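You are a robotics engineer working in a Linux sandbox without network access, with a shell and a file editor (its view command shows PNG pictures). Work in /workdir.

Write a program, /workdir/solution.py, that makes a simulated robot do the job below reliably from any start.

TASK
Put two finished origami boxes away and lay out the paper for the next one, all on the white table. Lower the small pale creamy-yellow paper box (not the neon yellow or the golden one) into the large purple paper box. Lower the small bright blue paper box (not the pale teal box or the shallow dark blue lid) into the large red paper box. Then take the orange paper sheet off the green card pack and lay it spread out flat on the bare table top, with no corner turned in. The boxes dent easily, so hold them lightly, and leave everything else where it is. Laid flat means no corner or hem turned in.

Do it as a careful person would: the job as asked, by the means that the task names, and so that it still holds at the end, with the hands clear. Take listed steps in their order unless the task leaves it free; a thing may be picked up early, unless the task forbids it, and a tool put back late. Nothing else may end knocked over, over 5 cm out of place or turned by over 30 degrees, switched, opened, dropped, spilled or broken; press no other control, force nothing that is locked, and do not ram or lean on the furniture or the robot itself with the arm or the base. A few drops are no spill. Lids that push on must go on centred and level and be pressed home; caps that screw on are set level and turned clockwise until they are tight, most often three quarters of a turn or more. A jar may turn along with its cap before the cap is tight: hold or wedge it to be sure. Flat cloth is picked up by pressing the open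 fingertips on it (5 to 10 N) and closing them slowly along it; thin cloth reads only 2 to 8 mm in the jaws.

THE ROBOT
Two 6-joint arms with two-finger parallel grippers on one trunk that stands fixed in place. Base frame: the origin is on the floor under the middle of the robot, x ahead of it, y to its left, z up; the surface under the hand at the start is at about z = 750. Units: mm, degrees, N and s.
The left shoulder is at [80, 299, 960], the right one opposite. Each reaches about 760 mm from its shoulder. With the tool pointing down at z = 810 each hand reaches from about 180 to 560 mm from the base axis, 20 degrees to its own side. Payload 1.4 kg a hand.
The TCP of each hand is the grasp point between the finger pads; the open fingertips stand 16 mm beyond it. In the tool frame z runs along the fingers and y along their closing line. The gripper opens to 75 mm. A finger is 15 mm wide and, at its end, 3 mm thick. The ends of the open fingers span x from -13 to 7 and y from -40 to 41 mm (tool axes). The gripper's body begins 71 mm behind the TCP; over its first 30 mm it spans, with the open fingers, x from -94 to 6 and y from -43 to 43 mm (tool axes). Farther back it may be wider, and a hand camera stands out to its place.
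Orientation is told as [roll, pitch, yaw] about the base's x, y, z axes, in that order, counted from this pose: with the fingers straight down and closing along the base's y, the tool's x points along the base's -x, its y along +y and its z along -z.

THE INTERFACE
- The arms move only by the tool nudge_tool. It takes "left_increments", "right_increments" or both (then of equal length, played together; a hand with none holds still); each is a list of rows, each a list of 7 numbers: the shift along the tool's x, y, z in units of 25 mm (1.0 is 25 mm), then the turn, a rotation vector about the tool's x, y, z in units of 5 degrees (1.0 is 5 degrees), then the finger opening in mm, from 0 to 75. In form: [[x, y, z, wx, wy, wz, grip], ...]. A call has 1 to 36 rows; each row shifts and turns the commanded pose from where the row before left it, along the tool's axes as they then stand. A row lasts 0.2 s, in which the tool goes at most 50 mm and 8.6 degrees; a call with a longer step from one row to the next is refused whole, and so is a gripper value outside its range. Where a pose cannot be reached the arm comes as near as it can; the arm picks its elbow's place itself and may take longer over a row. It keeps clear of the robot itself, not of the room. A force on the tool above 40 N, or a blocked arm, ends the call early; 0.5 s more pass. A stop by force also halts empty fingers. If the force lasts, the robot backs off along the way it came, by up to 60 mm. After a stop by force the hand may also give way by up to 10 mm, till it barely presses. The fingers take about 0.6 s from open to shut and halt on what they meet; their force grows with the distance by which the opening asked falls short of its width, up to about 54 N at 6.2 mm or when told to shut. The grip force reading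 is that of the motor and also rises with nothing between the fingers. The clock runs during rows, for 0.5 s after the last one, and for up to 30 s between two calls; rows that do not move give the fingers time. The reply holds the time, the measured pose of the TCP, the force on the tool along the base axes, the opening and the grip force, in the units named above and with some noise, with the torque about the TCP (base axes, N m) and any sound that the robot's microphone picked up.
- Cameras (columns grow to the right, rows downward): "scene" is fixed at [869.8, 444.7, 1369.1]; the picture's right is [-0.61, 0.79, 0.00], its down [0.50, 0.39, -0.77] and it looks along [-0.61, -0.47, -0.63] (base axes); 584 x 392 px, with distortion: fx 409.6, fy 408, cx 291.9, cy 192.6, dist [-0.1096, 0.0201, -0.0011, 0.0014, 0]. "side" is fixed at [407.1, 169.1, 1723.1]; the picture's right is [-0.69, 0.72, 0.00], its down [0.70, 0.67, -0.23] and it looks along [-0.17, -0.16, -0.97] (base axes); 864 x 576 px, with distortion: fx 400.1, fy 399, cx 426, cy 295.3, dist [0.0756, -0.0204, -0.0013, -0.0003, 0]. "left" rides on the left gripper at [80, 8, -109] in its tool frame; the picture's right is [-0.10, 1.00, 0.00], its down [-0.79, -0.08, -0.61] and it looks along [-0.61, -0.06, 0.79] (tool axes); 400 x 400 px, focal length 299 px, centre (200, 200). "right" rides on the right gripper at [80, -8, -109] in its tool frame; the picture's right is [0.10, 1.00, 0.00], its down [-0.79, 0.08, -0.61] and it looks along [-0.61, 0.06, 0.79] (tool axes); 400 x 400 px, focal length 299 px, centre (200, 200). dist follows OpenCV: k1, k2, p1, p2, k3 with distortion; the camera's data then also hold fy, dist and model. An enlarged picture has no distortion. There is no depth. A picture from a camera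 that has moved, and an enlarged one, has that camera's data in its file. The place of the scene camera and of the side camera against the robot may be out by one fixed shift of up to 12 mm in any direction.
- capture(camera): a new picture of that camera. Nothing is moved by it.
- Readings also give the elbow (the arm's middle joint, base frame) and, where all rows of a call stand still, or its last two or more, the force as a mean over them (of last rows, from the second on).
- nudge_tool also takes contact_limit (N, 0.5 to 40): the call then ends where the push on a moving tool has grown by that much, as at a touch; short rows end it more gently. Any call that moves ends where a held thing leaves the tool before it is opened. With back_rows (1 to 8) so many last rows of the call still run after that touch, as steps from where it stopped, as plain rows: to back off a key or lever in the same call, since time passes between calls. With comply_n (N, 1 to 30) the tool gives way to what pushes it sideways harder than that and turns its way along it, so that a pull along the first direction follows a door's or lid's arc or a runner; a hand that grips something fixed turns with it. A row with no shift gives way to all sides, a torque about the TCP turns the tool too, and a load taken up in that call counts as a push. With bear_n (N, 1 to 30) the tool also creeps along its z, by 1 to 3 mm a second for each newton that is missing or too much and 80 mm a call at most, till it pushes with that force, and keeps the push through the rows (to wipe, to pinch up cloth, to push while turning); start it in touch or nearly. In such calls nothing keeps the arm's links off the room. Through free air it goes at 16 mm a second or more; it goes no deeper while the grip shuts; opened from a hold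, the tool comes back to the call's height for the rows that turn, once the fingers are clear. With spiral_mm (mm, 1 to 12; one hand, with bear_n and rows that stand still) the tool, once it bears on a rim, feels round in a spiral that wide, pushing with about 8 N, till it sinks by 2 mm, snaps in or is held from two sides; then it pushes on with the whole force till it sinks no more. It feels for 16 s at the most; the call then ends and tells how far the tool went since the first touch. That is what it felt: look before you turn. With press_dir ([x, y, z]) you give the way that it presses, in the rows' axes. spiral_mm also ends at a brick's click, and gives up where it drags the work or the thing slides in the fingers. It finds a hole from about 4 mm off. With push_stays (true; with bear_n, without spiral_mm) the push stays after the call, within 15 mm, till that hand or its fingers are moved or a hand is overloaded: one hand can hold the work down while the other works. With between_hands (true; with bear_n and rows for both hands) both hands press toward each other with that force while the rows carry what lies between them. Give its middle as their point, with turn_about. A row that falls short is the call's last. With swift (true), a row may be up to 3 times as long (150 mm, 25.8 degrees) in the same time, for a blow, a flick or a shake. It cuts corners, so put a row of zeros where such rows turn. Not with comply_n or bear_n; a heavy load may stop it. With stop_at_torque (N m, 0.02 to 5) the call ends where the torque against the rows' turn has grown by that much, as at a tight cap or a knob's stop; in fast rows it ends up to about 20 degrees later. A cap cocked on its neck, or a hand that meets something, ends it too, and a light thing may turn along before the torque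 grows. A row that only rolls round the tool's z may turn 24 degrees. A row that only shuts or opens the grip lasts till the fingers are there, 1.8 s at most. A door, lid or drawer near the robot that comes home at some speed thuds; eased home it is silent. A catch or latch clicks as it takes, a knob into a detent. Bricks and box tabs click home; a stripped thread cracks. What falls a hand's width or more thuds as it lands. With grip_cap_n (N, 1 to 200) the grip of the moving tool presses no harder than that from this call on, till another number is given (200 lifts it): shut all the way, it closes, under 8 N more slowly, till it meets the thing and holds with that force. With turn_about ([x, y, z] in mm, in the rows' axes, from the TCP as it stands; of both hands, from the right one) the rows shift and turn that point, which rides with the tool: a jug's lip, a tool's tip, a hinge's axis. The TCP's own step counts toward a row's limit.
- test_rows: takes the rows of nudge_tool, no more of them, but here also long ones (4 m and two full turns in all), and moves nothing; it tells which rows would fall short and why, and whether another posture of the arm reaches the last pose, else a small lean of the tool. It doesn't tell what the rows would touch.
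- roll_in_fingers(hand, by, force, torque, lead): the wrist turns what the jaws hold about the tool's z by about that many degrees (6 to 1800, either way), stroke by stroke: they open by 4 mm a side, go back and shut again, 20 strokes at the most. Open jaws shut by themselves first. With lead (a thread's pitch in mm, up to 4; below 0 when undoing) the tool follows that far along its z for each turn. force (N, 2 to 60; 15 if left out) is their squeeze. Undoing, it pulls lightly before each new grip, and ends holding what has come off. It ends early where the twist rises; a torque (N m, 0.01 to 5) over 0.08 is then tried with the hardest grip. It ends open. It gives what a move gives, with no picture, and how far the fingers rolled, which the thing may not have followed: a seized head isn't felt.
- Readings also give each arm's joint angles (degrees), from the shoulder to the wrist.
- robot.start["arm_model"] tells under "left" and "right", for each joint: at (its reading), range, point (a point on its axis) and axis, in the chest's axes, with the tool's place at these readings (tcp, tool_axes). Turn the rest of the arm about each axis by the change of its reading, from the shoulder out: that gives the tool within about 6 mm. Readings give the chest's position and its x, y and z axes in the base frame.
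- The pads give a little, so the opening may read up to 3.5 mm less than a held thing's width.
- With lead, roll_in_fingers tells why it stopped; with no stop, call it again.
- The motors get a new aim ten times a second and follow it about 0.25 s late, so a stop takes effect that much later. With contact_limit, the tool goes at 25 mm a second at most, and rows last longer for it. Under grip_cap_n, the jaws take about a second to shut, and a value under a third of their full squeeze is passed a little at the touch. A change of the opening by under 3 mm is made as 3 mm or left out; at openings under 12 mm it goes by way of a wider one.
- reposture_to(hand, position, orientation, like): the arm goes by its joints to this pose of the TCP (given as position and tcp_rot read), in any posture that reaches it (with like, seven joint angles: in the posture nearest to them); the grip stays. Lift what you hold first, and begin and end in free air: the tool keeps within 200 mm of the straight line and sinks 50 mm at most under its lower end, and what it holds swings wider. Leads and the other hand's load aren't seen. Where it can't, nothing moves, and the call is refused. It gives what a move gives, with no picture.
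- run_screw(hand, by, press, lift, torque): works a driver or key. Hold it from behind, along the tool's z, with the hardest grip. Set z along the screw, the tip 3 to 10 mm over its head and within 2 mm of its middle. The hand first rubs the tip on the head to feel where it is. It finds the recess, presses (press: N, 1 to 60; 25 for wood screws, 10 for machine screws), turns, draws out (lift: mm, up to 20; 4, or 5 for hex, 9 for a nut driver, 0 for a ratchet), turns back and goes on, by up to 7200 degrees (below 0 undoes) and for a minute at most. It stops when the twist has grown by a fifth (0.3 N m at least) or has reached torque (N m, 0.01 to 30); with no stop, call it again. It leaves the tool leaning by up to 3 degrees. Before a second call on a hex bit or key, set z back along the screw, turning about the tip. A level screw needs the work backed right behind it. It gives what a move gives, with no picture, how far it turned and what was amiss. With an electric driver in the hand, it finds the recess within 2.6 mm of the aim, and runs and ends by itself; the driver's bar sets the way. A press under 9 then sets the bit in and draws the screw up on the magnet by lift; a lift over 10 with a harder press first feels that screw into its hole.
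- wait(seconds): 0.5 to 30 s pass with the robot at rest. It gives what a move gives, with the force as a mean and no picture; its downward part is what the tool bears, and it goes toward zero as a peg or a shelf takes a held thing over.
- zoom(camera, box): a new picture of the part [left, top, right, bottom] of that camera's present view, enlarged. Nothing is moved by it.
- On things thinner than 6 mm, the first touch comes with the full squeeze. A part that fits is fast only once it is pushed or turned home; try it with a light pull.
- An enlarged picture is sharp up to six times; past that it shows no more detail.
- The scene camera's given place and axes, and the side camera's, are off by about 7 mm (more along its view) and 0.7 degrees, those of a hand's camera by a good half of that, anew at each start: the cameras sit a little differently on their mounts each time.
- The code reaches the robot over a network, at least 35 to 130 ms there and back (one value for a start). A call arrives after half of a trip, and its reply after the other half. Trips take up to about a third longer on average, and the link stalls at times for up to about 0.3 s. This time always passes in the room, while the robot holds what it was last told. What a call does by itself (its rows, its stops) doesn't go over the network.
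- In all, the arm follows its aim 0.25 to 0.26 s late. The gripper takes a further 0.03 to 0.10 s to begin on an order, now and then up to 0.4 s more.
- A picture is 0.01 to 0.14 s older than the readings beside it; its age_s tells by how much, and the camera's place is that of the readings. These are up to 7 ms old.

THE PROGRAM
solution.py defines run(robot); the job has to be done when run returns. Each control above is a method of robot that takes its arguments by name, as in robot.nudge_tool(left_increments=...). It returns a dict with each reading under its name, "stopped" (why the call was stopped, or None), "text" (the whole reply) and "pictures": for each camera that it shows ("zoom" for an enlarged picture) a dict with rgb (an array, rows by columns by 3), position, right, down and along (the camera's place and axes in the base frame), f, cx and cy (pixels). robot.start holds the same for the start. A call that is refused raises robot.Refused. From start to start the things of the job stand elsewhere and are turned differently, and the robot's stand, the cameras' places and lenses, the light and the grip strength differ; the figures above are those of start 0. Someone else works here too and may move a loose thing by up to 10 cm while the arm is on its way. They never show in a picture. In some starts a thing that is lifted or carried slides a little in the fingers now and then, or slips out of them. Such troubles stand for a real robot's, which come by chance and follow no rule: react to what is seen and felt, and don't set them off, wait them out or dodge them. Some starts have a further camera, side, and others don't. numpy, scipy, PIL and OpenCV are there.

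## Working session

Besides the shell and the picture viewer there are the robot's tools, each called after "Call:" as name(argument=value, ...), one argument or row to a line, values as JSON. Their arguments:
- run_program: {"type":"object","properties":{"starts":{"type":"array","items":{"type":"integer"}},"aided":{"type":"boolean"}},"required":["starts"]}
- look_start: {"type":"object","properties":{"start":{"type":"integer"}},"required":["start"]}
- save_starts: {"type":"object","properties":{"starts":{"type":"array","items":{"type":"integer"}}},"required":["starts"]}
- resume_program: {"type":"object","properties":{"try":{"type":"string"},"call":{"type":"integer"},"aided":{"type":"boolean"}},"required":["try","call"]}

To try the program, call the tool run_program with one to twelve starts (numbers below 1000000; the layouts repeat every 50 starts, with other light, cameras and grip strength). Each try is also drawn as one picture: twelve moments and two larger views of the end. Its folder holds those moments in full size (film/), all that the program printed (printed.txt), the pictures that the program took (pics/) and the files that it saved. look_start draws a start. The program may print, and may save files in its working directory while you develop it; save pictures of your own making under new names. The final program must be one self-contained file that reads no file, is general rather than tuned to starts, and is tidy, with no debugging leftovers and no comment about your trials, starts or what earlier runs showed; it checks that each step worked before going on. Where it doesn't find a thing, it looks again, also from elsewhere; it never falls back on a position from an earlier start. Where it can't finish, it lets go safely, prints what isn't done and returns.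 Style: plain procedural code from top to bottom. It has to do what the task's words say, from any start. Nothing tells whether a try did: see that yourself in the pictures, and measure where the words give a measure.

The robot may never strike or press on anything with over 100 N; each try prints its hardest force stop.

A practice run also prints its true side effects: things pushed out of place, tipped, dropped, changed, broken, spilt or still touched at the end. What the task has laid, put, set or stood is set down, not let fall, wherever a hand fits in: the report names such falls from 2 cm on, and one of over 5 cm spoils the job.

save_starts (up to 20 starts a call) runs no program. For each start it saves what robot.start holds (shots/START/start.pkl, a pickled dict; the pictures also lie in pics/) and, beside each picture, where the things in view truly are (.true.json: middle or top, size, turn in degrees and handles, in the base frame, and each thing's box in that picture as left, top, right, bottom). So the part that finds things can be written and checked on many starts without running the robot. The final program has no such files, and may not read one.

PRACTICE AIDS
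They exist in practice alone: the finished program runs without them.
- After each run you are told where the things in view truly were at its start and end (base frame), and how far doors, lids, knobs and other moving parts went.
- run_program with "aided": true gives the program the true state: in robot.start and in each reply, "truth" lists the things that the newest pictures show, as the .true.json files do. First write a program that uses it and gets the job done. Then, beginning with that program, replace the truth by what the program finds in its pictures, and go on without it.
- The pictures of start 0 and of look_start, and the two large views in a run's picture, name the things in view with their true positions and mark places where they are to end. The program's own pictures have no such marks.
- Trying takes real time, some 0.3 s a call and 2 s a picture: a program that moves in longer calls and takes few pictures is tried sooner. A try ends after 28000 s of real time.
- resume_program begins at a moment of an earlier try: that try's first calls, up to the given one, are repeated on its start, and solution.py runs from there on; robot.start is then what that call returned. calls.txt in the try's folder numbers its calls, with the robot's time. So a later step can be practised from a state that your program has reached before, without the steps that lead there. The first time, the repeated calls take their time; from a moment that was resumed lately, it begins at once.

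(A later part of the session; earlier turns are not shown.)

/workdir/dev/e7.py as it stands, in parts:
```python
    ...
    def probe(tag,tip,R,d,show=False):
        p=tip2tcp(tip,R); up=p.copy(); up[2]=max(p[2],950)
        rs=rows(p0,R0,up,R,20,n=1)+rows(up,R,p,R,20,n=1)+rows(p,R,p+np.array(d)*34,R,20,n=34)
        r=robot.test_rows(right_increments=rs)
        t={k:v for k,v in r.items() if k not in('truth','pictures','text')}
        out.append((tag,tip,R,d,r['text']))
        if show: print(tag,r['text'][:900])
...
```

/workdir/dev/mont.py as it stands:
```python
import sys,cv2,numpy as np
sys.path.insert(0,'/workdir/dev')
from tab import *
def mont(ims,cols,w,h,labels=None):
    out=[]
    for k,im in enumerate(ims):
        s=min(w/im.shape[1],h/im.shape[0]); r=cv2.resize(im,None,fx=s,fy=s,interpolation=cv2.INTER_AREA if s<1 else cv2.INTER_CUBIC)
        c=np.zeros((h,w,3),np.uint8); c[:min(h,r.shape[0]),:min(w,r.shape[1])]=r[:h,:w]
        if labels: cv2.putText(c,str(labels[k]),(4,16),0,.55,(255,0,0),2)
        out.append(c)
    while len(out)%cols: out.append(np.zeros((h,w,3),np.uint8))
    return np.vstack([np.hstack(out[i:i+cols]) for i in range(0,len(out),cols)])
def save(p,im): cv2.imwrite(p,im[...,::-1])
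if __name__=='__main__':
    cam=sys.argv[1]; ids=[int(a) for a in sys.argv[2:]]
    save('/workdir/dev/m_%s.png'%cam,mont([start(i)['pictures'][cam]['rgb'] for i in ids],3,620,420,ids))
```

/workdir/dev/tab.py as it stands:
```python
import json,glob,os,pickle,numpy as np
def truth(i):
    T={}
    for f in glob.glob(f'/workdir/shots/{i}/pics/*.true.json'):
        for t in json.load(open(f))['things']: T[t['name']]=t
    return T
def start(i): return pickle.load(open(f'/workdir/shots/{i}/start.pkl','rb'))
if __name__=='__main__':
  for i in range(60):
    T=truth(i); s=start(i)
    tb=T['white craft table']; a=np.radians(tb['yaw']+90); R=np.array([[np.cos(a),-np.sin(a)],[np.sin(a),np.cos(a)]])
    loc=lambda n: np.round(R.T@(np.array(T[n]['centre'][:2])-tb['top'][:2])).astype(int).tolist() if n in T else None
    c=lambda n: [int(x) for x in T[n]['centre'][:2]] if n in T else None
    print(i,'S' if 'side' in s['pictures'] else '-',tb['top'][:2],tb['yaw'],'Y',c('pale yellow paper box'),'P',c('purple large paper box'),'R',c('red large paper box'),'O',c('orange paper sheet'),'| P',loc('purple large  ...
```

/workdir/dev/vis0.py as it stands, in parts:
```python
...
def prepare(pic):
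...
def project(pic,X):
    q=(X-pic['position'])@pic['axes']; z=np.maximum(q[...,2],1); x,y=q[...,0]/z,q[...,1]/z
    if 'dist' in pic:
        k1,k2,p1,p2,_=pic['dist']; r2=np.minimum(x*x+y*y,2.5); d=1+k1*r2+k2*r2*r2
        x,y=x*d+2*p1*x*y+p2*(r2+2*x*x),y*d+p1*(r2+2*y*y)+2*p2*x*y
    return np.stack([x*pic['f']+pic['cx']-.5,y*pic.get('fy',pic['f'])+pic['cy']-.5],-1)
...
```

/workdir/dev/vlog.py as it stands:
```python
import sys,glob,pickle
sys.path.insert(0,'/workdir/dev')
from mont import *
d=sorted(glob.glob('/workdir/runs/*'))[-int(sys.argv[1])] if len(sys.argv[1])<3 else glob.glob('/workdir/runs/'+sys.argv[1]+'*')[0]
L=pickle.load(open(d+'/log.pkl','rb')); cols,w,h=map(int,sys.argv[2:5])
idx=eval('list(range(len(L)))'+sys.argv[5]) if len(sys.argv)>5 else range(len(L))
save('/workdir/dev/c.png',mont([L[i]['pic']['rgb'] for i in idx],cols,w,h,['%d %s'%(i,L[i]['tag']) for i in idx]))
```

```bash
cd /workdir; python3 - <<'E'
import pickle,re,numpy as np
for tag,tip,R,d,t in pickle.load(open('runs/012_start3/probe.pkl','rb')):
    m=re.search(r'\(row (\d+): (.*?); short by ([\d.]+)',t)
    if not m: print(tag,'ok',t[:80]); continue
    k=int(m[1])-2; print(tag,'row',k,'tip',np.array(tip)+np.array(d)*k-np.array(d)/np.linalg.norm(d)*float(m[3]),m[2],m[3])
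E
python3 dev/vlog.py 1 2 800 540
```

```text
top ok every row is in reach
('front', 0, 0) row 27 tip [ 199. -330.  763.] the arm would meet the robot's body 4.0
('front', -30, 0) row 28 tip [ 197. -330.  763.] the arm would meet the robot's body 7.0
('front', -60, 0) row 27 tip [ 202. -330.  763.] the arm would meet the robot's body 7.0
('front', -90, 0) row 26 tip [ 208. -330.  763.] the arm would meet the robot's body 8.0
('front', 30, 0) row 29 tip [ 188. -330.  763.] the arm would meet the robot's body 3.0
('front', 60, 0) row 27 tip [ 198. -330.  763.] the arm would meet the robot's body 3.0
('front', 90, 0) row 26 tip [ 207. -330.  763.] the arm would meet the robot's body 7.0
('front', 0, -15) row 34 tip [ 165. -330.  763.] the arm would meet the robot's body 5.0
('front', -30, -15) row 32 tip [ 177. -330.  763.] the arm would meet the robot's body 7.0
('front', -60, -15) row 29 tip [ 190. -330.  763.] the arm would meet the robot's body 5.0
('front', -90, -15) row 26 tip [ 208. -330.  763.] the arm would meet the robot's body 8.0
('front', 30, -15) row 32 tip [ 175. -330.  763.] the arm would meet the robot's body 5.0
('front', 60, -15) row 29 tip [ 189. -330.  763.] the arm would meet the robot's body 4.0
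('front', 90, -15) row 26 tip [ 207. -330.  763.] the arm would meet the robot's body 7.0
('front', 0, -25) row -1 tip [ 337. -330.  763.] joint 4 at its end (1 is at the shoulder) 2.0
('front', -30, -25) row -1 tip [ 337. -330.  763.] joint 4 at its end (1 is at the shoulder) 2.0
('front', -60, -25) row 30 tip [ 184. -330.  763.] the arm would meet the robot's body 4.0
('front', -90, -25) row 26 tip [ 208. -330.  763.] the arm would meet the robot's body 8.0
('front', 30, -25) row -1 tip [ 337. -330.  763.] joint 4 at its end (1 is at the shoulder) 2.0
('front', 60, -25) row 30 tip [ 184. -330.  763.] the arm would meet the robot's body 4.0
('front', 90, -25) row 26 tip [ 207. -330.  763.] the arm would meet the robot's body 7.0
('front', 0, 15) row 10 tip [ 285. -330.  763.] the arm would meet the robot's body 5.0
('front', -30, 15) row 12 tip [ 274. -330.  763.] the arm would meet the robot's body 4.0
('front', -60, 15) row 20 tip [ 238. -330.  763.] the arm would meet the robot's body 8.0
('front', -90, 15) row 26 tip [ 208. -330.  763.] the arm would meet the robot's body 8.0
('front', 30, 15) row 13 tip [ 271. -330.  763.] the arm would meet the robot's body 6.0
('front', 60, 15) row 23 tip [ 222. -330.  763.] the arm would meet the robot's body 7.0
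('front', 90, 15) row 27 tip [ 201. -330.  763.] the arm would meet the robot's body 6.0
('end', -180, 0) row 22 tip [ 130. -477.  752.] the arm would meet the robot's body 7.0
('end', -150, 0) row 23 tip [ 130. -472.  752.] the arm would meet the robot's body 7.0
('end', -120, 0) row 25 tip [ 130. -458.  752.] the arm would meet the robot's body 3.0
('end', -90, 0) row 28 tip [ 130. -445.  752.] the arm would meet the robot's body 5.0
('end', -60, 0) row 22 tip [ 130. -476.  752.] the arm would meet the robot's body 6.0
('end', -30, 0) row 23 tip [ 130. -469.  752.] the arm would meet the robot's body 4.0
('end', 0, 0) row 23 tip [ 130. -473.  752.] the arm would meet the robot's body 8.0
('end', -180, -20) row 22 tip [ 130. -477.  752.] the arm would meet the robot's body 7.0
('end', -150, -20) row 26 tip [ 130. -457.  752.] the arm would meet the robot's body 7.0
('end', -120, -20) row 29 tip [ 130. -442.  752.] the arm would meet the robot's body 7.0
('end', -90, -20) row -1 tip [ 130. -605.  752.] joint 4 at its end (1 is at the shoulder) 20.0
('end', -60, -20) row -1 tip [ 130. -605.  752.] joint 4 at its end (1 is at the shoulder) 20.0
('end', -30, -20) row 26 tip [ 130. -456.  752.] the arm would meet the robot's body 6.0
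('end', 0, -20) row 23 tip [ 130. -471.  752.] the arm would meet the robot's body 6.0
```

View /workdir/dev/c.png

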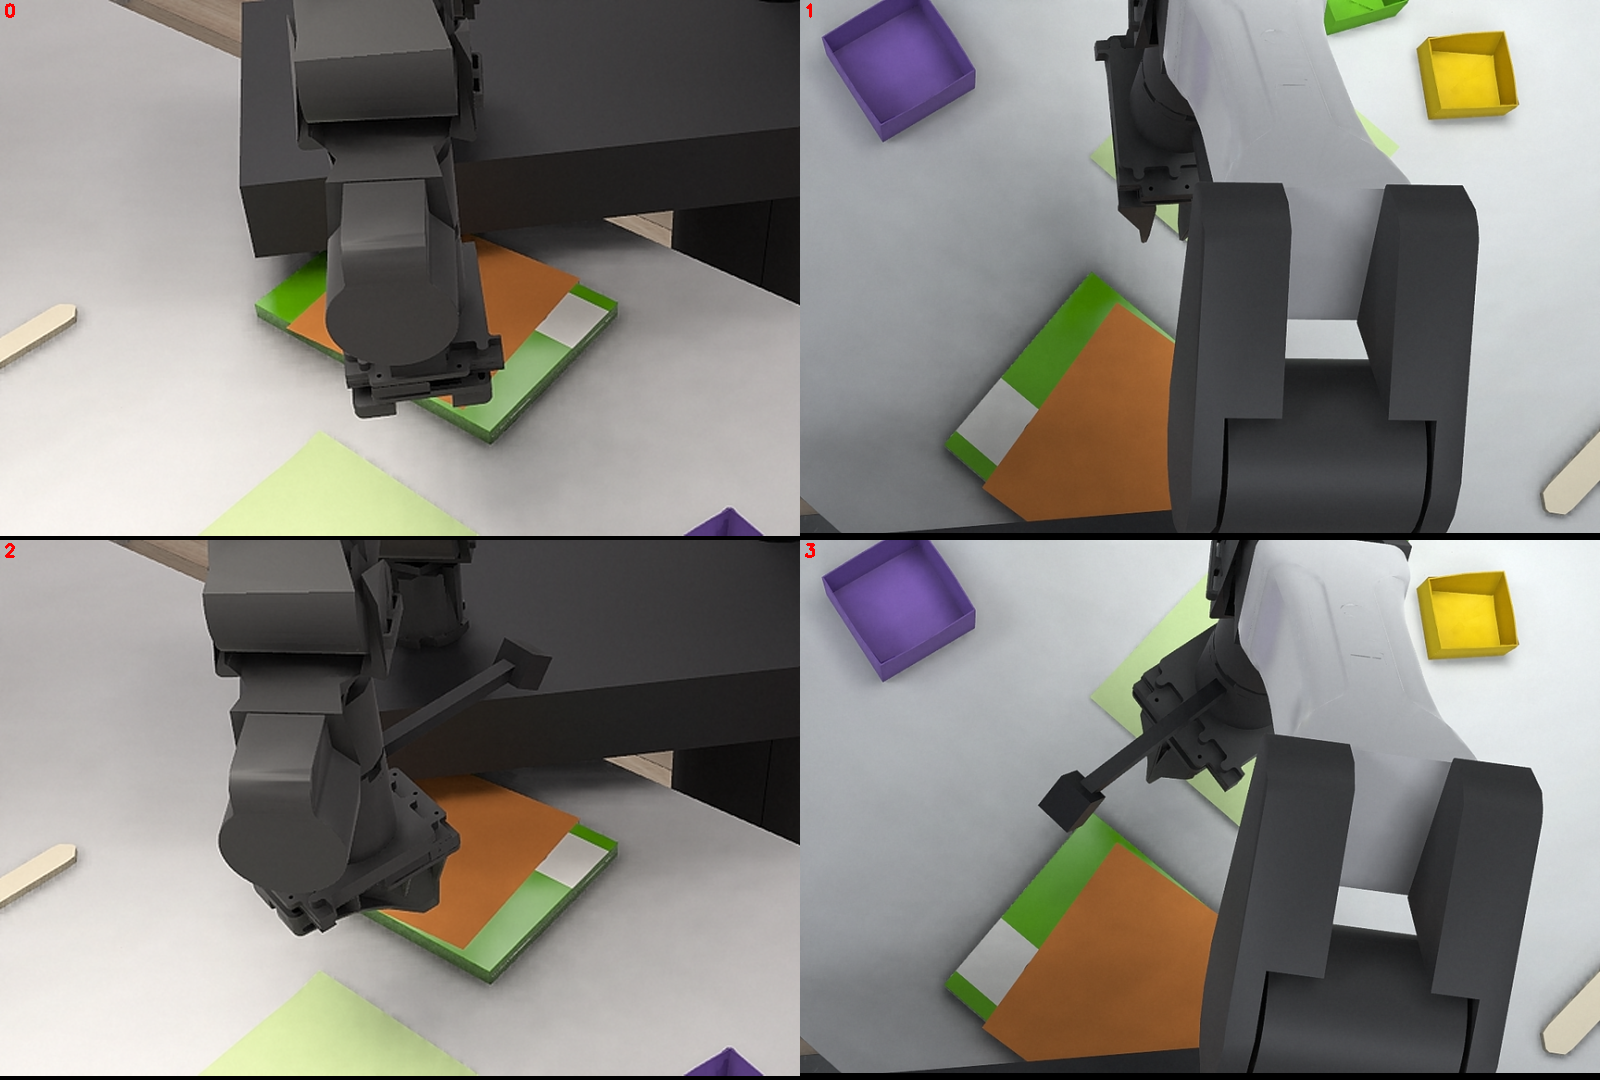

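```bash
cd /workdir; cat > dev/beam2.py <<'E'
import sys; sys.path.insert(0,'/workdir/dev')
from vis0 import *
from mont import *
ims=[]
for i,cam in ((3,'scene'),(1,'scene'),(11,'scene'),(6,'scene'),(49,'scene'),(0,'scene')):
    p=prepare(start(i)['pictures'][cam]); k=1.6
    im=cv2.resize((255*(p['rgb']/255.)**.55).astype(np.uint8),None,fx=k,fy=k,interpolation=cv2.INTER_CUBIC)
    C=np.array([[x,y,z] for x in(-70,150) for y in(-420,420) for z in(800,860)],float)
    for a in range(8):
        for b in range(a):
            if (C[a]!=C[b]).sum()==1:
                u=project(p,np.linspace(C[a],C[b],12))*k; cv2.polylines(im,[u.astype(np.int32)],False,(255,255,0),1)
    ims.append(im)
save('dev/c.png',mont(ims,2,935,627))
E
python3 dev/beam2.py
```

```text
(no output)
```

View /workdir/dev/c.png

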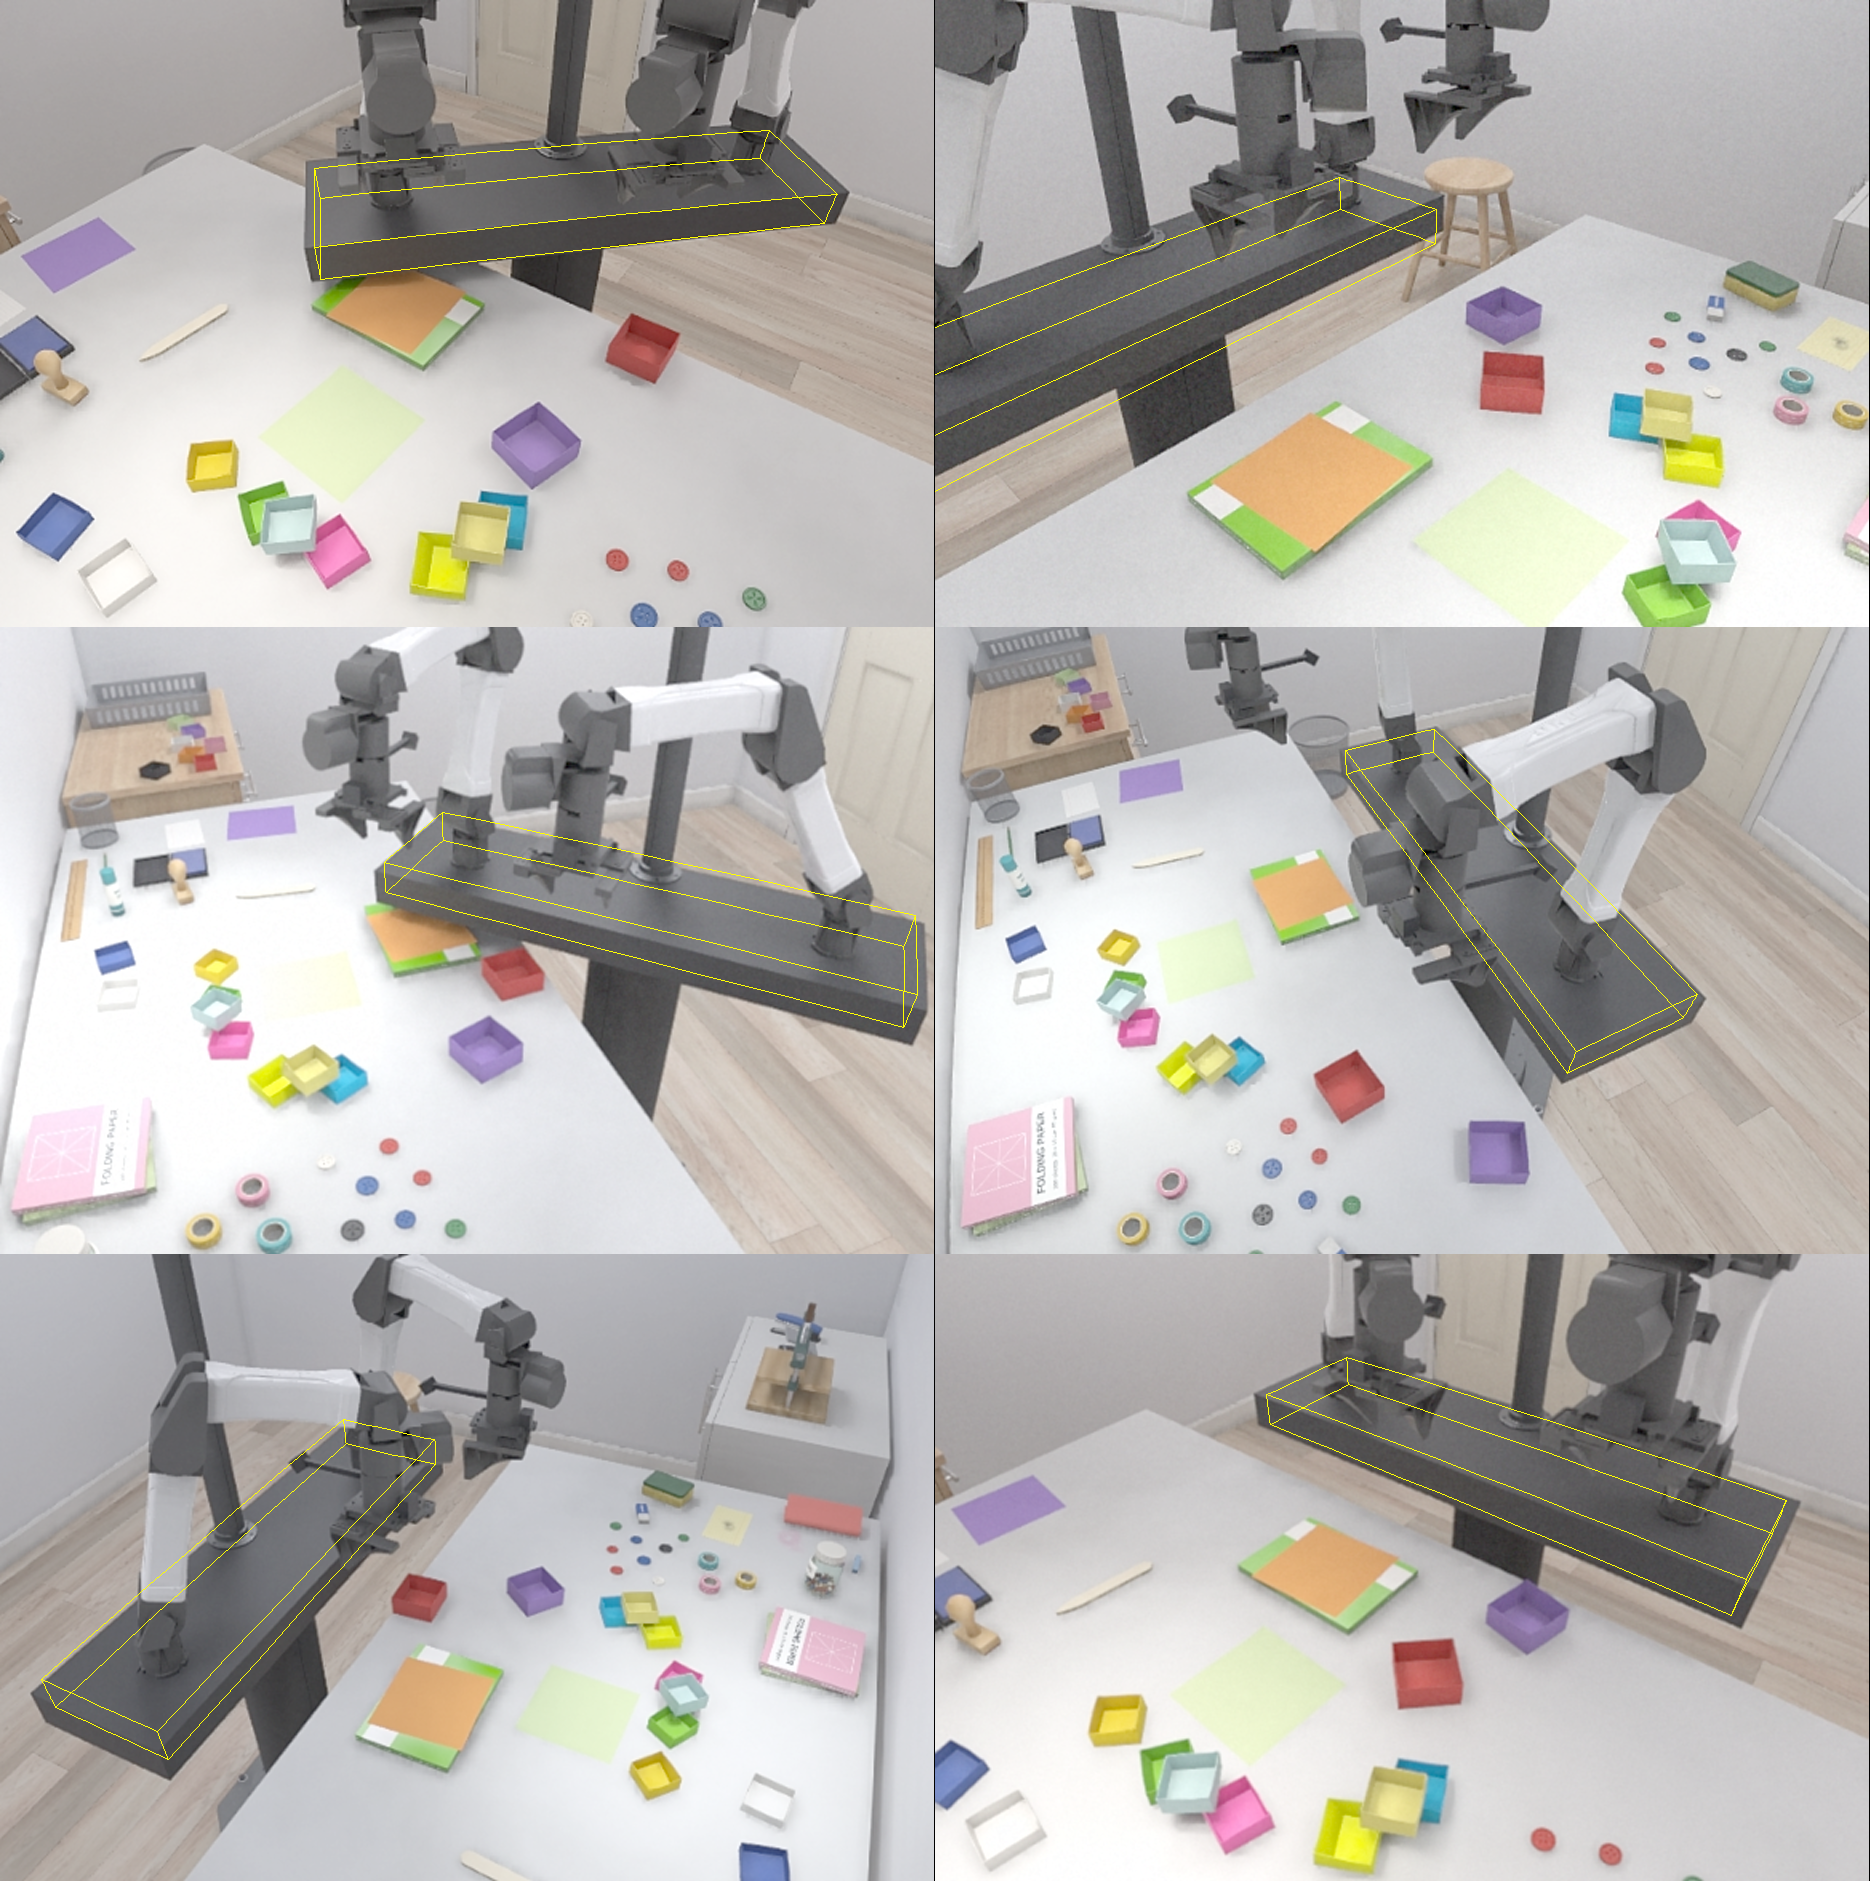

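```bash
cd /workdir; grep -v '^ *TRUE' runs/011*/printed.txt | cut -c1-230; grep -E '^(direct|again|ramp|cap)' runs/010*/printed.txt; echo; grep -E '^(near|bear|drag|up|above)' runs/010*/printed.txt | cut -c1-200; echo; cut -c1-200 runs/009*/printed.txt | tail -30
```

```text
empty 14 [(0.0, 39.0), (0.0, 41.9), (2.0, 0.0), (2.0, 0.0), (2.0, 0.1)]
empty 26 [(0.0, 41.8), (0.0, 41.9), (2.0, 0.1), (2.0, 0.0), (2.0, 0.0)]
above t 22.7 p [604.4, 206.2, 875.1] err [0.2 2.3 4.9] rerr [-0.2 -0.5 -0.2] F [-6.3, 1.6, -0.5] g 26.0 0.0 q [11.6, 59.8, 0.0, 39.4, 59.8, 104.5, 33.8]  
down t 25.0 p [606.6, 205.0, 809.6] err [2.4 1.1 9.4] rerr [-0.3 -0.7 -0.3] F [0.2, 0.1, 1.1] g 26.0 0.1 q [11.7, 61.3, 0.0, 51.3, 46.1, 104.5, 33.8]  
 t 25.8 p [602.9, 204.5, 797.5] err [1.1 1.7 6.6] rerr [-0.2 -0.4 -0.2] F [7.0, -1.4, 0.0] g 26.0 0.0 q [11.8, 61.4, 0.0, 53.9, 43.7, 104.5, 34.0]  
 t 26.5 p [603.7, 204.4, 797.9] err [0.6 2.3 4.3] rerr [-0.2 -0.2 -0.2] F [-0.3, 0.3, 0.4] g 26.0 0.1 q [11.8, 61.7, 0.0, 53.2, 44.3, 104.5, 34.0]  
pale yellow paper box 12 [(0.6, 54.0), (0.6, 53.9), (1.7, 2.1), (1.7, 2.2), (1.7, 1.8)]
pale yellow paper box 13 [(0.6, 54.3), (0.6, 53.6), (1.7, 2.1), (1.7, 2.5), (1.7, 2.1)]
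pale yellow paper box 14 [(0.6, 54.4), (0.6, 54.0), (1.7, 2.3), (1.7, 1.5), (1.7, 2.3)]
pale yellow paper box 15 [(0.6, 54.1), (0.6, 53.8), (1.7, 2.3), (1.7, 1.2), (1.7, 1.4)]
pale yellow paper box 20 [(0.6, 54.0), (0.6, 54.6), (1.7, 2.4), (1.7, 2.1), (1.7, 1.8)]
pale yellow paper box 26 [(0.6, 54.0), (0.6, 53.7), (1.7, 1.9), (1.7, 2.0), (1.7, 2.1)]
(1.7, 2.2)
up t 87.8 p [599.6, 204.7, 851.0] err [ -3.5   2.6 -12.6] rerr [0.2 1.4 0.1] F [-2.2, 1.3, -1.2] g 1.7 2.7 q [11.9, 61.2, 0.0, 41.6, 58.2, 104.6, 34.4]  
carry t 90.0 p [453.1, 301.9, 841.3] err [ 0.9 -1.  -3.9] rerr [0.2 1.  0.3] F [7.1, -1.3, -0.1] g 1.7 1.7 q [1.8, 22.6, 0.0, 110.5, 25.3, 101.2, 24.9]  
down t 92.4 p [454.6, 301.8, 781.1] err [ 2.4 -1.1  5.9] rerr [ 0.1 -0.3  0.3] F [0.0, -1.3, 1.4] g 1.7 2.2 q [1.8, 29.9, 0.0, 116.3, 11.0, 101.2, 24.8]  
(5.3, 0.1) (8.7, 0.0)
up t 98.0 p [449.6, 302.9, 858.0] err [-2.6  0.  -7.2] rerr [-0.1  1.   0.2] F [0.0, -0.7, -4.7] g 8.7 0.0 q [1.6, 20.2, 0.0, 109.7, 28.4, 100.9, 24.6]  
above t 99.6 p [545.5, 256.0, 850.4] err [-1.2  2.4  5.4] rerr [ 0.1 -0.5 -0.1] F [-9.5, 1.1, -1.0] g 25.5 0.0 q [6.2, 44.4, 0.0, 72.3, 45.7, 100.6, 30.6]  
down t 101.9 p [549.9, 256.0, 782.3] err [3.2 2.4 7.3] rerr [ 0.1 -0.8  0.1] F [5.0, -1.1, 0.1] g 25.5 0.1 q [6.1, 50.5, 0.0, 77.6, 34.1, 100.6, 30.6]  
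 t 102.7 p [545.6, 254.5, 773.7] err [2.1 3.2 6. ] rerr [-0.  -0.6  0.1] F [1.0, -0.2, 1.6] g 25.5 0.1 q [6.3, 50.7, 0.0, 79.3, 32.3, 100.6, 30.8]  
 t 103.4 p [545.5, 253.3, 773.7] err [0.9 2.9 4.7] rerr [-0.  -0.6 -0. ] F [-3.8, 0.9, 0.4] g 25.5 0.0 q [6.5, 50.8, 0.0, 79.3, 32.4, 100.6, 30.9]  
blue paper box 12 [(0.3, 53.9), (0.3, 51.9), (1.4, 3.4), (1.4, 3.2), (2.8, 0.0)]
blue paper box 13 [(0.3, 53.5), (0.3, 51.9), (1.4, 3.7), (2.5, 0.0), (1.4, 1.6)]
blue paper box 14 [(0.3, 50.3), (0.3, 52.1), (1.1, 3.6), (2.5, 0.0), (2.8, 0.0)]
blue paper box 15 [(0.3, 54.1), (0.3, 52.1), (1.1, 3.5), (2.5, 0.1), (2.8, 0.0)]
blue paper box 20 [(0.3, 53.9), (0.3, 52.5), (1.4, 3.7), (2.5, 0.0), (1.4, 1.6)]
blue paper box 26 [(0.3, 50.7), (0.3, 51.8), (1.4, 3.3), (2.5, 0.1), (1.4, 2.1)]
(1.4, 3.3)
up t 164.7 p [540.4, 251.7, 829.9] err [-4.2  1.3 -9.1] rerr [-0.1  1.2 -0.1] F [1.7, 0.3, -2.8] g 1.1 1.9 q [6.6, 46.2, 0.0, 73.7, 44.2, 100.4, 31.1]  
carry t 167.1 p [349.2, 350.4, 845.5] err [-1.5 -0.2  0.5] rerr [-0.   0.4  0.2] F [4.2, -0.4, 0.2] g 1.1 2.1 q [-8.9, 5.2, 0.0, 131.2, 24.9, 95.8, 16.2]  
down t 169.5 p [352.2, 351.6, 779.1] err [1.5 1.  4.1] rerr [ 0.1 -0.5  0.1] F [0.4, -1.1, 2.2] g 1.1 2.0 q [-9.1, 16.2, 0.0, 137.7, 6.5, 95.7, 16.0]  
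(4.2, 0.1) (8.7, 0.0)
up t 174.6 p [346.7, 349.7, 860.4] err [-4.  -0.9 -4.6] rerr [-0.1  0.8  0. ] F [-0.9, 0.5, -4.5] g 8.7 0.1 q [-8.9, 3.1, 0.0, 129.4, 29.2, 95.8, 16.1]  
direct 1.1 [(0.6, 53.6), (0.6, 53.9), (0.6, 53.5), (0.6, 53.8), (0.6, 54.2), (0.6, 54.0)]
direct 1.3 [(0.6, 53.3), (0.6, 54.0), (0.6, 54.1), (0.6, 54.0), (0.6, 54.0), (0.6, 53.9)]
direct 1.5 [(1.7, 2.1), (1.7, 2.1), (1.7, 1.7), (1.7, 2.2), (1.7, 2.5), (1.7, 1.9)]
direct 1.8 [(1.7, 1.8), (1.7, 2.4), (1.7, 2.2), (1.7, 1.4), (1.7, 1.9), (1.7, 2.1)]
again [(1.7, 2.1), (1.7, 2.1), (1.7, 1.7), (1.7, 2.1), (1.7, 2.2), (1.7, 1.5)]
ramp 1.1 [(0.6, 53.9), (0.6, 53.2), (0.6, 53.5), (0.6, 54.0), (0.6, 54.6)]
ramp 1.4 [(0.6, 54.4), (0.6, 53.7), (0.6, 53.9), (0.6, 54.4), (0.6, 54.4)]
cap 1 [[(0.8, 33.6), (0.8, 33.7)], [(0.8, 29.7), (0.8, 30.6)], [(0.6, 54.2), (0.6, 54.3)]]
cap 5 [[(0.6, 53.8), (0.6, 54.1)], [(0.8, 27.2), (0.8, 27.2)], [(0.8, 28.7), (0.8, 28.9)]]
cap 10 [[(0.6, 53.5), (0.6, 53.9)], [(0.6, 53.9), (0.6, 54.1)], [(0.8, 32.3), (0.8, 31.6)]]

above t 3.6 p [605.1, 204.8, 864.5] err [0.9 0.9 4.3] rerr [-0.4 -0.5 -0.1] F [-13.0, 3.2, -1.9] g 26.3 0.1 q [11.7, 59.9, 0.0, 41.5, 57.6, 104.4, 34.1]  
up t 140.3 p [602.0, 204.6, 855.2] err [-1.7  0.2 -9.2] rerr [-0.   0.7  0. ] F [2.5, 0.6, -1.6] g 11.8 0.1 q [11.8, 60.9, 0.0, 41.4, 57.9, 104.5, 34.2]  
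above t 147.0 p [360.8, -36.5, 844.5] err [0.8 1.5 5.5] rerr [ 0.4 -0.7 -0.4] F [-0.8, -0.4, 3.3] g 59.9 0.0 q [45.7, 39.4, 0.0, 82.6, 57.3, 90.2, -43.9]  
near t 148.8 p [360.6, -36.2, 792.2] err [0.6 1.8 5.2] rerr [ 0.3 -0.7 -0.4] F [0.3, 1.9, 1.3] g 59.9 0.1 q [45.7, 44.1, 0.0, 87.2, 48.0, 90.2, -43.9]  
bear t 150.9 p [361.0, -35.5, 782.2] err [ 1.   2.5 -4.8] rerr [ 0.4 -0.7 -0.4] F [-0.71, -0.17, 3.72] g 59.9 0.0 q [45.8, 45.3, 0.0, 87.6, 46.4, 90.2, -43.9]  
drag t 153.0 p [366.8, -68.0, 782.1] err [ 6.8 12.  -4.9] rerr [ 1.9 -1.9 -0.3] F [2.1, 5.0, 7.2] g 59.9 0.0 q [41.9, 40.2, 0.0, 96.7, 40.4, 89.9, -47.7]  
drag t 155.0 p [368.5, -110.4, 781.4] err [ 8.5 11.6 -5.6] rerr [ 1.7 -2.2 -0.3] F [1.7, 4.3, 6.0] g 59.9 0.1 q [37.1, 35.7, 0.0, 105.0, 36.6, 90.0, -52.6]  
drag t 157.1 p [369.6, -154.1, 780.9] err [ 9.6  9.9 -6.1] rerr [ 1.3 -2.3 -0.2] F [4.1, 5.1, 6.5] g 59.9 0.0 q [31.6, 31.8, 0.0, 112.0, 33.5, 90.1, -58.2]  
up t 158.5 p [357.9, -164.7, 814.3] err [-11.7 -10.6 -16.6] rerr [-1.8  2.9  0. ] F [1.2, 1.4, -2.3] g 59.9 0.0 q [31.1, 27.4, 0.0, 110.2, 43.2, 90.1, -58.7]  
above t 160.2 p [361.4, -265.6, 813.5] err [ -8.6  -7.6 -12.5] rerr [-1.3  2.8 -0. ] F [-1.6, 0.9, -1.0] g 59.9 0.0 q [14.8, 22.7, 0.0, 117.8, 42.5, 90.5, -75.1]  
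near t 161.9 p [362.3, -266.2, 767.3] err [-7.7 -8.2 -6.7] rerr [-1.   1.9 -0. ] F [-0.5, 0.0, 3.4] g 59.9 0.0 q [14.7, 29.1, 0.0, 121.5, 31.4, 90.5, -75.3]  
bear t 164.1 p [362.3, -266.3, 765.4] err [-7.7 -8.3 -8.6] rerr [-1.1  2.  -0. ] F [-0.51, 0.74, 4.65] g 59.9 0.1 q [14.7, 29.5, 0.0, 121.5, 31.1, 90.6, -75.3]  
drag t 166.5 p [366.0, -314.4, 765.1] err [-4.  -6.4 -8.9] rerr [-1.   1.6  0.1] F [1.6, 2.8, 6.3] g 59.9 0.1 q [5.9, 28.4, 0.0, 123.4, 29.8, 90.8, -84.1]  
drag t 169.0 p [365.0, -366.4, 764.9] err [-5.  -8.4 -9.1] rerr [-1.   1.8  0.1] F [1.5, 1.4, 5.5] g 59.9 0.0 q [-3.6, 28.3, 0.0, 123.8, 29.6, 91.1, -93.7]  
up t 171.6 p [358.9, -366.4, 901.9] err [ -6.1   0.  -13. ] rerr [ 0.1  1.4 -0. ] F [3.2, 0.5, -0.5] g 59.9 0.1 q [-3.7, 11.5, 0.0, 110.1, 61.5, 91.1, -93.7]  

0 t 57.1 p [602.8, 204.3, 797.2] err [ 0.1 -0.1  3.2] rerr [-0.5 -0.1 -0. ] F [0.05, -0.16, -0.03] g 0.6 43.0 q [11.8, 61.8, 0.0, 53.2, 44.4, 104.2, 34.3]  
       0.6 43.4
open t 59.6 p [602.8, 204.5, 797.2] err [0.1 0.1 3.2] rerr [-0.5 -0.1 -0. ] F [0.0, 0.01, -0.22] g 11.8 0.2 q [11.7, 61.8, 0.0, 53.2, 44.4, 104.3, 34.3]  
up t 62.0 p [600.1, 204.0, 853.7] err [ -2.6  -0.4 -10.3] rerr [-0.1  1.2 -0. ] F [-0.1, 0.8, -2.8] g 11.8 0.2 q [11.9, 60.8, 0.0, 42.0, 57.9, 104.4, 34.3]  
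   TRUE pale yellow paper box [601.0, 233.0, 788.0] -65.0 0 [775.0, 801.0]    
 t 65.2 p [350.8, 348.8, 948.0] err [ 0.8 -1.2 -2. ] rerr [0.2 0.4 0.1] F [-4.4, -1.7, -1.7] g 11.8 0.0 q [-8.2, 15.1, 0.0, 94.7, 70.5, 90.2, -8.1]  
above t 67.3 p [359.1, -123.9, 843.8] err [2.1 1.1 4.8] rerr [ 0.1 -0.7 -0.1] F [-0.4, 0.6, 1.3] g 50.1 0.1 q [27.3, 30.2, 0.0, 97.8, 51.4, 90.2, 27.4]  
near t 69.1 p [359.2, -123.4, 790.7] err [2.2 1.6 3.7] rerr [ 0.1 -0.7 -0.1] F [-1.8, -0.2, 2.2] g 50.1 0.1 q [27.3, 35.9, 0.0, 102.2, 41.2, 90.2, 27.4]  
bear t 70.7 p [359.3, -123.5, 780.5] err [ 2.3  1.5 -6.5] rerr [ 0.1 -0.7  0. ] F [-0.51, 0.15, 3.75] g 50.1 0.1 q [27.3, 37.2, 0.0, 102.8, 39.3, 90.2, 27.3]  
   TRUE orange paper sheet [360.0, -80.0, 763.0] None None None [[280.0, -10.0, 763.0], [290.0, -160.0, 763.0], [440.0, -150.0, 763.0], [430.0, 0.0, 763.0]] 763.0 1.0 
   TRUE sealed card pack [360.0, -80.0, 756.0] -90.0 0 [750.0, 763.0]    
pinch t 75.3 p [359.4, -123.3, 780.1] err [ 2.4  1.7 -6.9] rerr [ 0.3 -0.7  0.2] F [-0.25, -0.22, 8.53] g 1.7 54.5 q [27.3, 37.2, 0.0, 102.9, 39.2, 90.1, 27.1]  
   TRUE orange paper sheet [363.0, -87.0, 776.0] None None None [[296.0, -26.0, 812.0], [307.0, -165.0, 770.0], [432.0, -136.0, 789.0], [432.0, -13.0, 765.0]] 812.0 0.78 
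   TRUE sealed card pack [360.0, -80.0, 756.0] -90.0 0 [750.0, 763.0]    
lift t 77.0 p [352.5, -126.9, 786.9] err [ -6.9  -3.6 -23.2] rerr [-0.9  1.7  0. ] F [-0.5, -0.4, -2.2] g 1.7 53.8 q [27.3, 36.6, 0.0, 102.5, 42.1, 90.1, 27.1]  
   TRUE orange paper sheet [357.0, -93.0, 783.0] None None None [[297.0, -38.0, 835.0], [299.0, -169.0, 769.0], [425.0, -140.0, 792.0], [425.0, -18.0, 768.0]] 835.0 0.74 
   TRUE sealed card pack [360.0, -80.0, 756.0] -90.0 0 [750.0, 763.0]    
drag t 80.2 p [355.6, -244.2, 791.2] err [ -3.8  -0.9 -18.9] rerr [-0.9  1.2 -0.3] F [4.1, 0.9, -0.6] g 1.7 54.2 q [9.5, 29.6, 0.0, 113.1, 37.9, 90.5, 9.6]  
   TRUE orange paper sheet [360.0, -211.0, 788.0] None None None [[300.0, -156.0, 840.0], [302.0, -287.0, 774.0], [428.0, -259.0, 798.0], [429.0, -137.0, 774.0]] 840.0 0.74 
   TRUE sealed card pack [360.0, -80.0, 756.0] -90.0 0 [750.0, 763.0]    
drag t 83.5 p [357.0, -374.8, 796.0] err [ -2.4  -1.5 -14.1] rerr [-1.   0.5 -0.3] F [-3.5, 1.0, -1.0] g 1.7 54.6 q [-12.1, 29.0, 0.0, 112.5, 38.1, 90.6, -12.0]  
   TRUE orange paper sheet [362.0, -344.0, 793.0] None None None [[301.0, -289.0, 843.0], [304.0, -420.0, 779.0], [429.0, -391.0, 805.0], [431.0, -269.0, 779.0]] 843.0 0.76 
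   TRUE sealed card pack [360.0, -80.0, 756.0] -90.0 0 [750.0, 763.0]    
lower t 85.5 p [359.9, -375.6, 766.5] err [ 0.5 -2.3 -5.6] rerr [-1.   0.2 -0.2] F [-0.7, 0.7, 6.7] g 1.7 54.3 q [-12.1, 33.5, 0.0, 113.5, 32.3, 90.6, -12.1]  
   TRUE orange paper sheet [364.0, -344.0, 763.0] None None None [[298.0, -284.0, 803.0], [309.0, -422.0, 757.0], [432.0, -392.0, 776.0], [433.0, -270.0, 752.0]] 803.0 0.77 
   TRUE sealed card pack [360.0, -80.0, 756.0] -90.0 0 [750.0, 763.0]    
open t 87.8 p [360.6, -379.9, 767.2] err [ 1.2 -6.6 -4.9] rerr [-1.6  0.1 -0.5] F [-0.37, -0.82, 7.1] g 49.8 0.0 q [-12.5, 33.5, 0.0, 113.3, 32.3, 91.1, -12.3]  
up t 90.4 p [356.1, -374.4, 902.2] err [ -3.3  -1.1 -19.9] rerr [-0.7  1.8 -0.3] F [-1.6, -0.4, -3.4] g 49.8 0.1 q [-12.1, 19.7, 0.0, 99.5, 61.8, 90.6, -12.0]  
   TRUE orange paper sheet [355.0, -323.0, 760.0] None None None [[279.0, -255.0, 762.0], [295.0, -401.0, 759.0], [424.0, -383.0, 777.0], [426.0, -249.0, 763.0]] 796.0 0.86 
   TRUE sealed card pack [360.0, -80.0, 756.0] -90.0 0 [750.0, 763.0]    
```

```bash
cd /workdir; cat > dev/t4.py <<'E'
import sys; sys.path.insert(0,'/workdir/dev')
from vis0 import *
from mont import *
np.set_printoptions(precision=1,suppress=True,linewidth=200)
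DOWN=np.diag([-1.,1,-1]); out={'left':[],'right':[]}; ims=[]
for i in range(60):
  s=start(i)
  for h in out:
    p=prepare(s['pictures'][h]); R=Rotation.from_euler('xyz',s[h+'_tcp_rot'],degrees=True).as_matrix()@DOWN; P=np.array(s[h+'_position'])
    g=s[h+'_grip_width']; X=P+np.array([[4,-g/2-1.5,16],[4,g/2+1.5,16]])@R.T; uv=project(p,X)
    m=cv2.morphologyEx(((p['val']<.55)&(p['sat']*p['val']<.14)).astype(np.uint8),cv2.MORPH_OPEN,np.ones((3,3)))
    n,lab=cv2.connectedComponents(m); f=[]
    for u,v in uv.round().astype(int):
        l=np.bincount(lab[v+50:v+90,u-30:u+30][m[v+50:v+90,u-30:u+30]>0]).argmax()
        ys,xs=np.nonzero(lab[v-25:v+25,u-25:u+25]==l); top=ys.min(); f.append([u-25+xs[ys<top+4].mean(),v-25+top-.5])
    f=np.array(f); 
    def res(d): return (project(p,X+R@d)-f).ravel()
    d=np.zeros(3)
    for k in range(3):
        J=np.array([res(d+e)-res(d) for e in np.eye(3)]).T; d=d-np.linalg.lstsq(J,res(d),rcond=None)[0]
    out[h].append([*d,np.linalg.norm(res(d)),g])
    if i<24:
        im=p['rgb'].copy()
        for q in f: cv2.circle(im,tuple(q.round().astype(int).tolist()),2,(255,0,0),-1)
        ims.append(im[120:230,80:320])
for h in out:
    a=np.array(out[h]); print(h,np.median(a,0),a.std(0)); print(np.percentile(a,[0,5,25,75,95,100],axis=0)); print(np.nonzero(a[:,3]>2.5)[0])
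save('dev/c.png',mont(ims,6,312,143))
E
python3 dev/t4.py
```

```text
left [ 3.7  0.6 -2.   0.6 75. ] [3.7 2.8 4.3 1.3 0.1]
[[ -9.   -7.1 -13.1   0.   74.9]
 [ -1.4  -4.4  -6.9   0.1  74.9]
 [  1.   -2.   -4.1   0.2  74.9]
 [  6.1   1.7   1.5   1.1  75. ]
 [  8.7   3.7   7.    1.5  75.1]
 [ 11.3   8.2   9.9   9.5  75.2]]
[35 59]
right [ 2.  -0.1 -2.4  0.7 75. ] [3.7 3.2 3.9 0.5 0.1]
[[ -4.9  -8.3 -11.7   0.   74.9]
 [ -3.3  -6.  -10.6   0.   74.9]
 [ -0.3  -1.9  -5.    0.4  74.9]
 [  4.4   2.   -0.3   1.2  75. ]
 [  8.5   4.1   2.9   1.8  75.1]
 [ 10.7  10.    4.9   2.   75.2]]
[]
```

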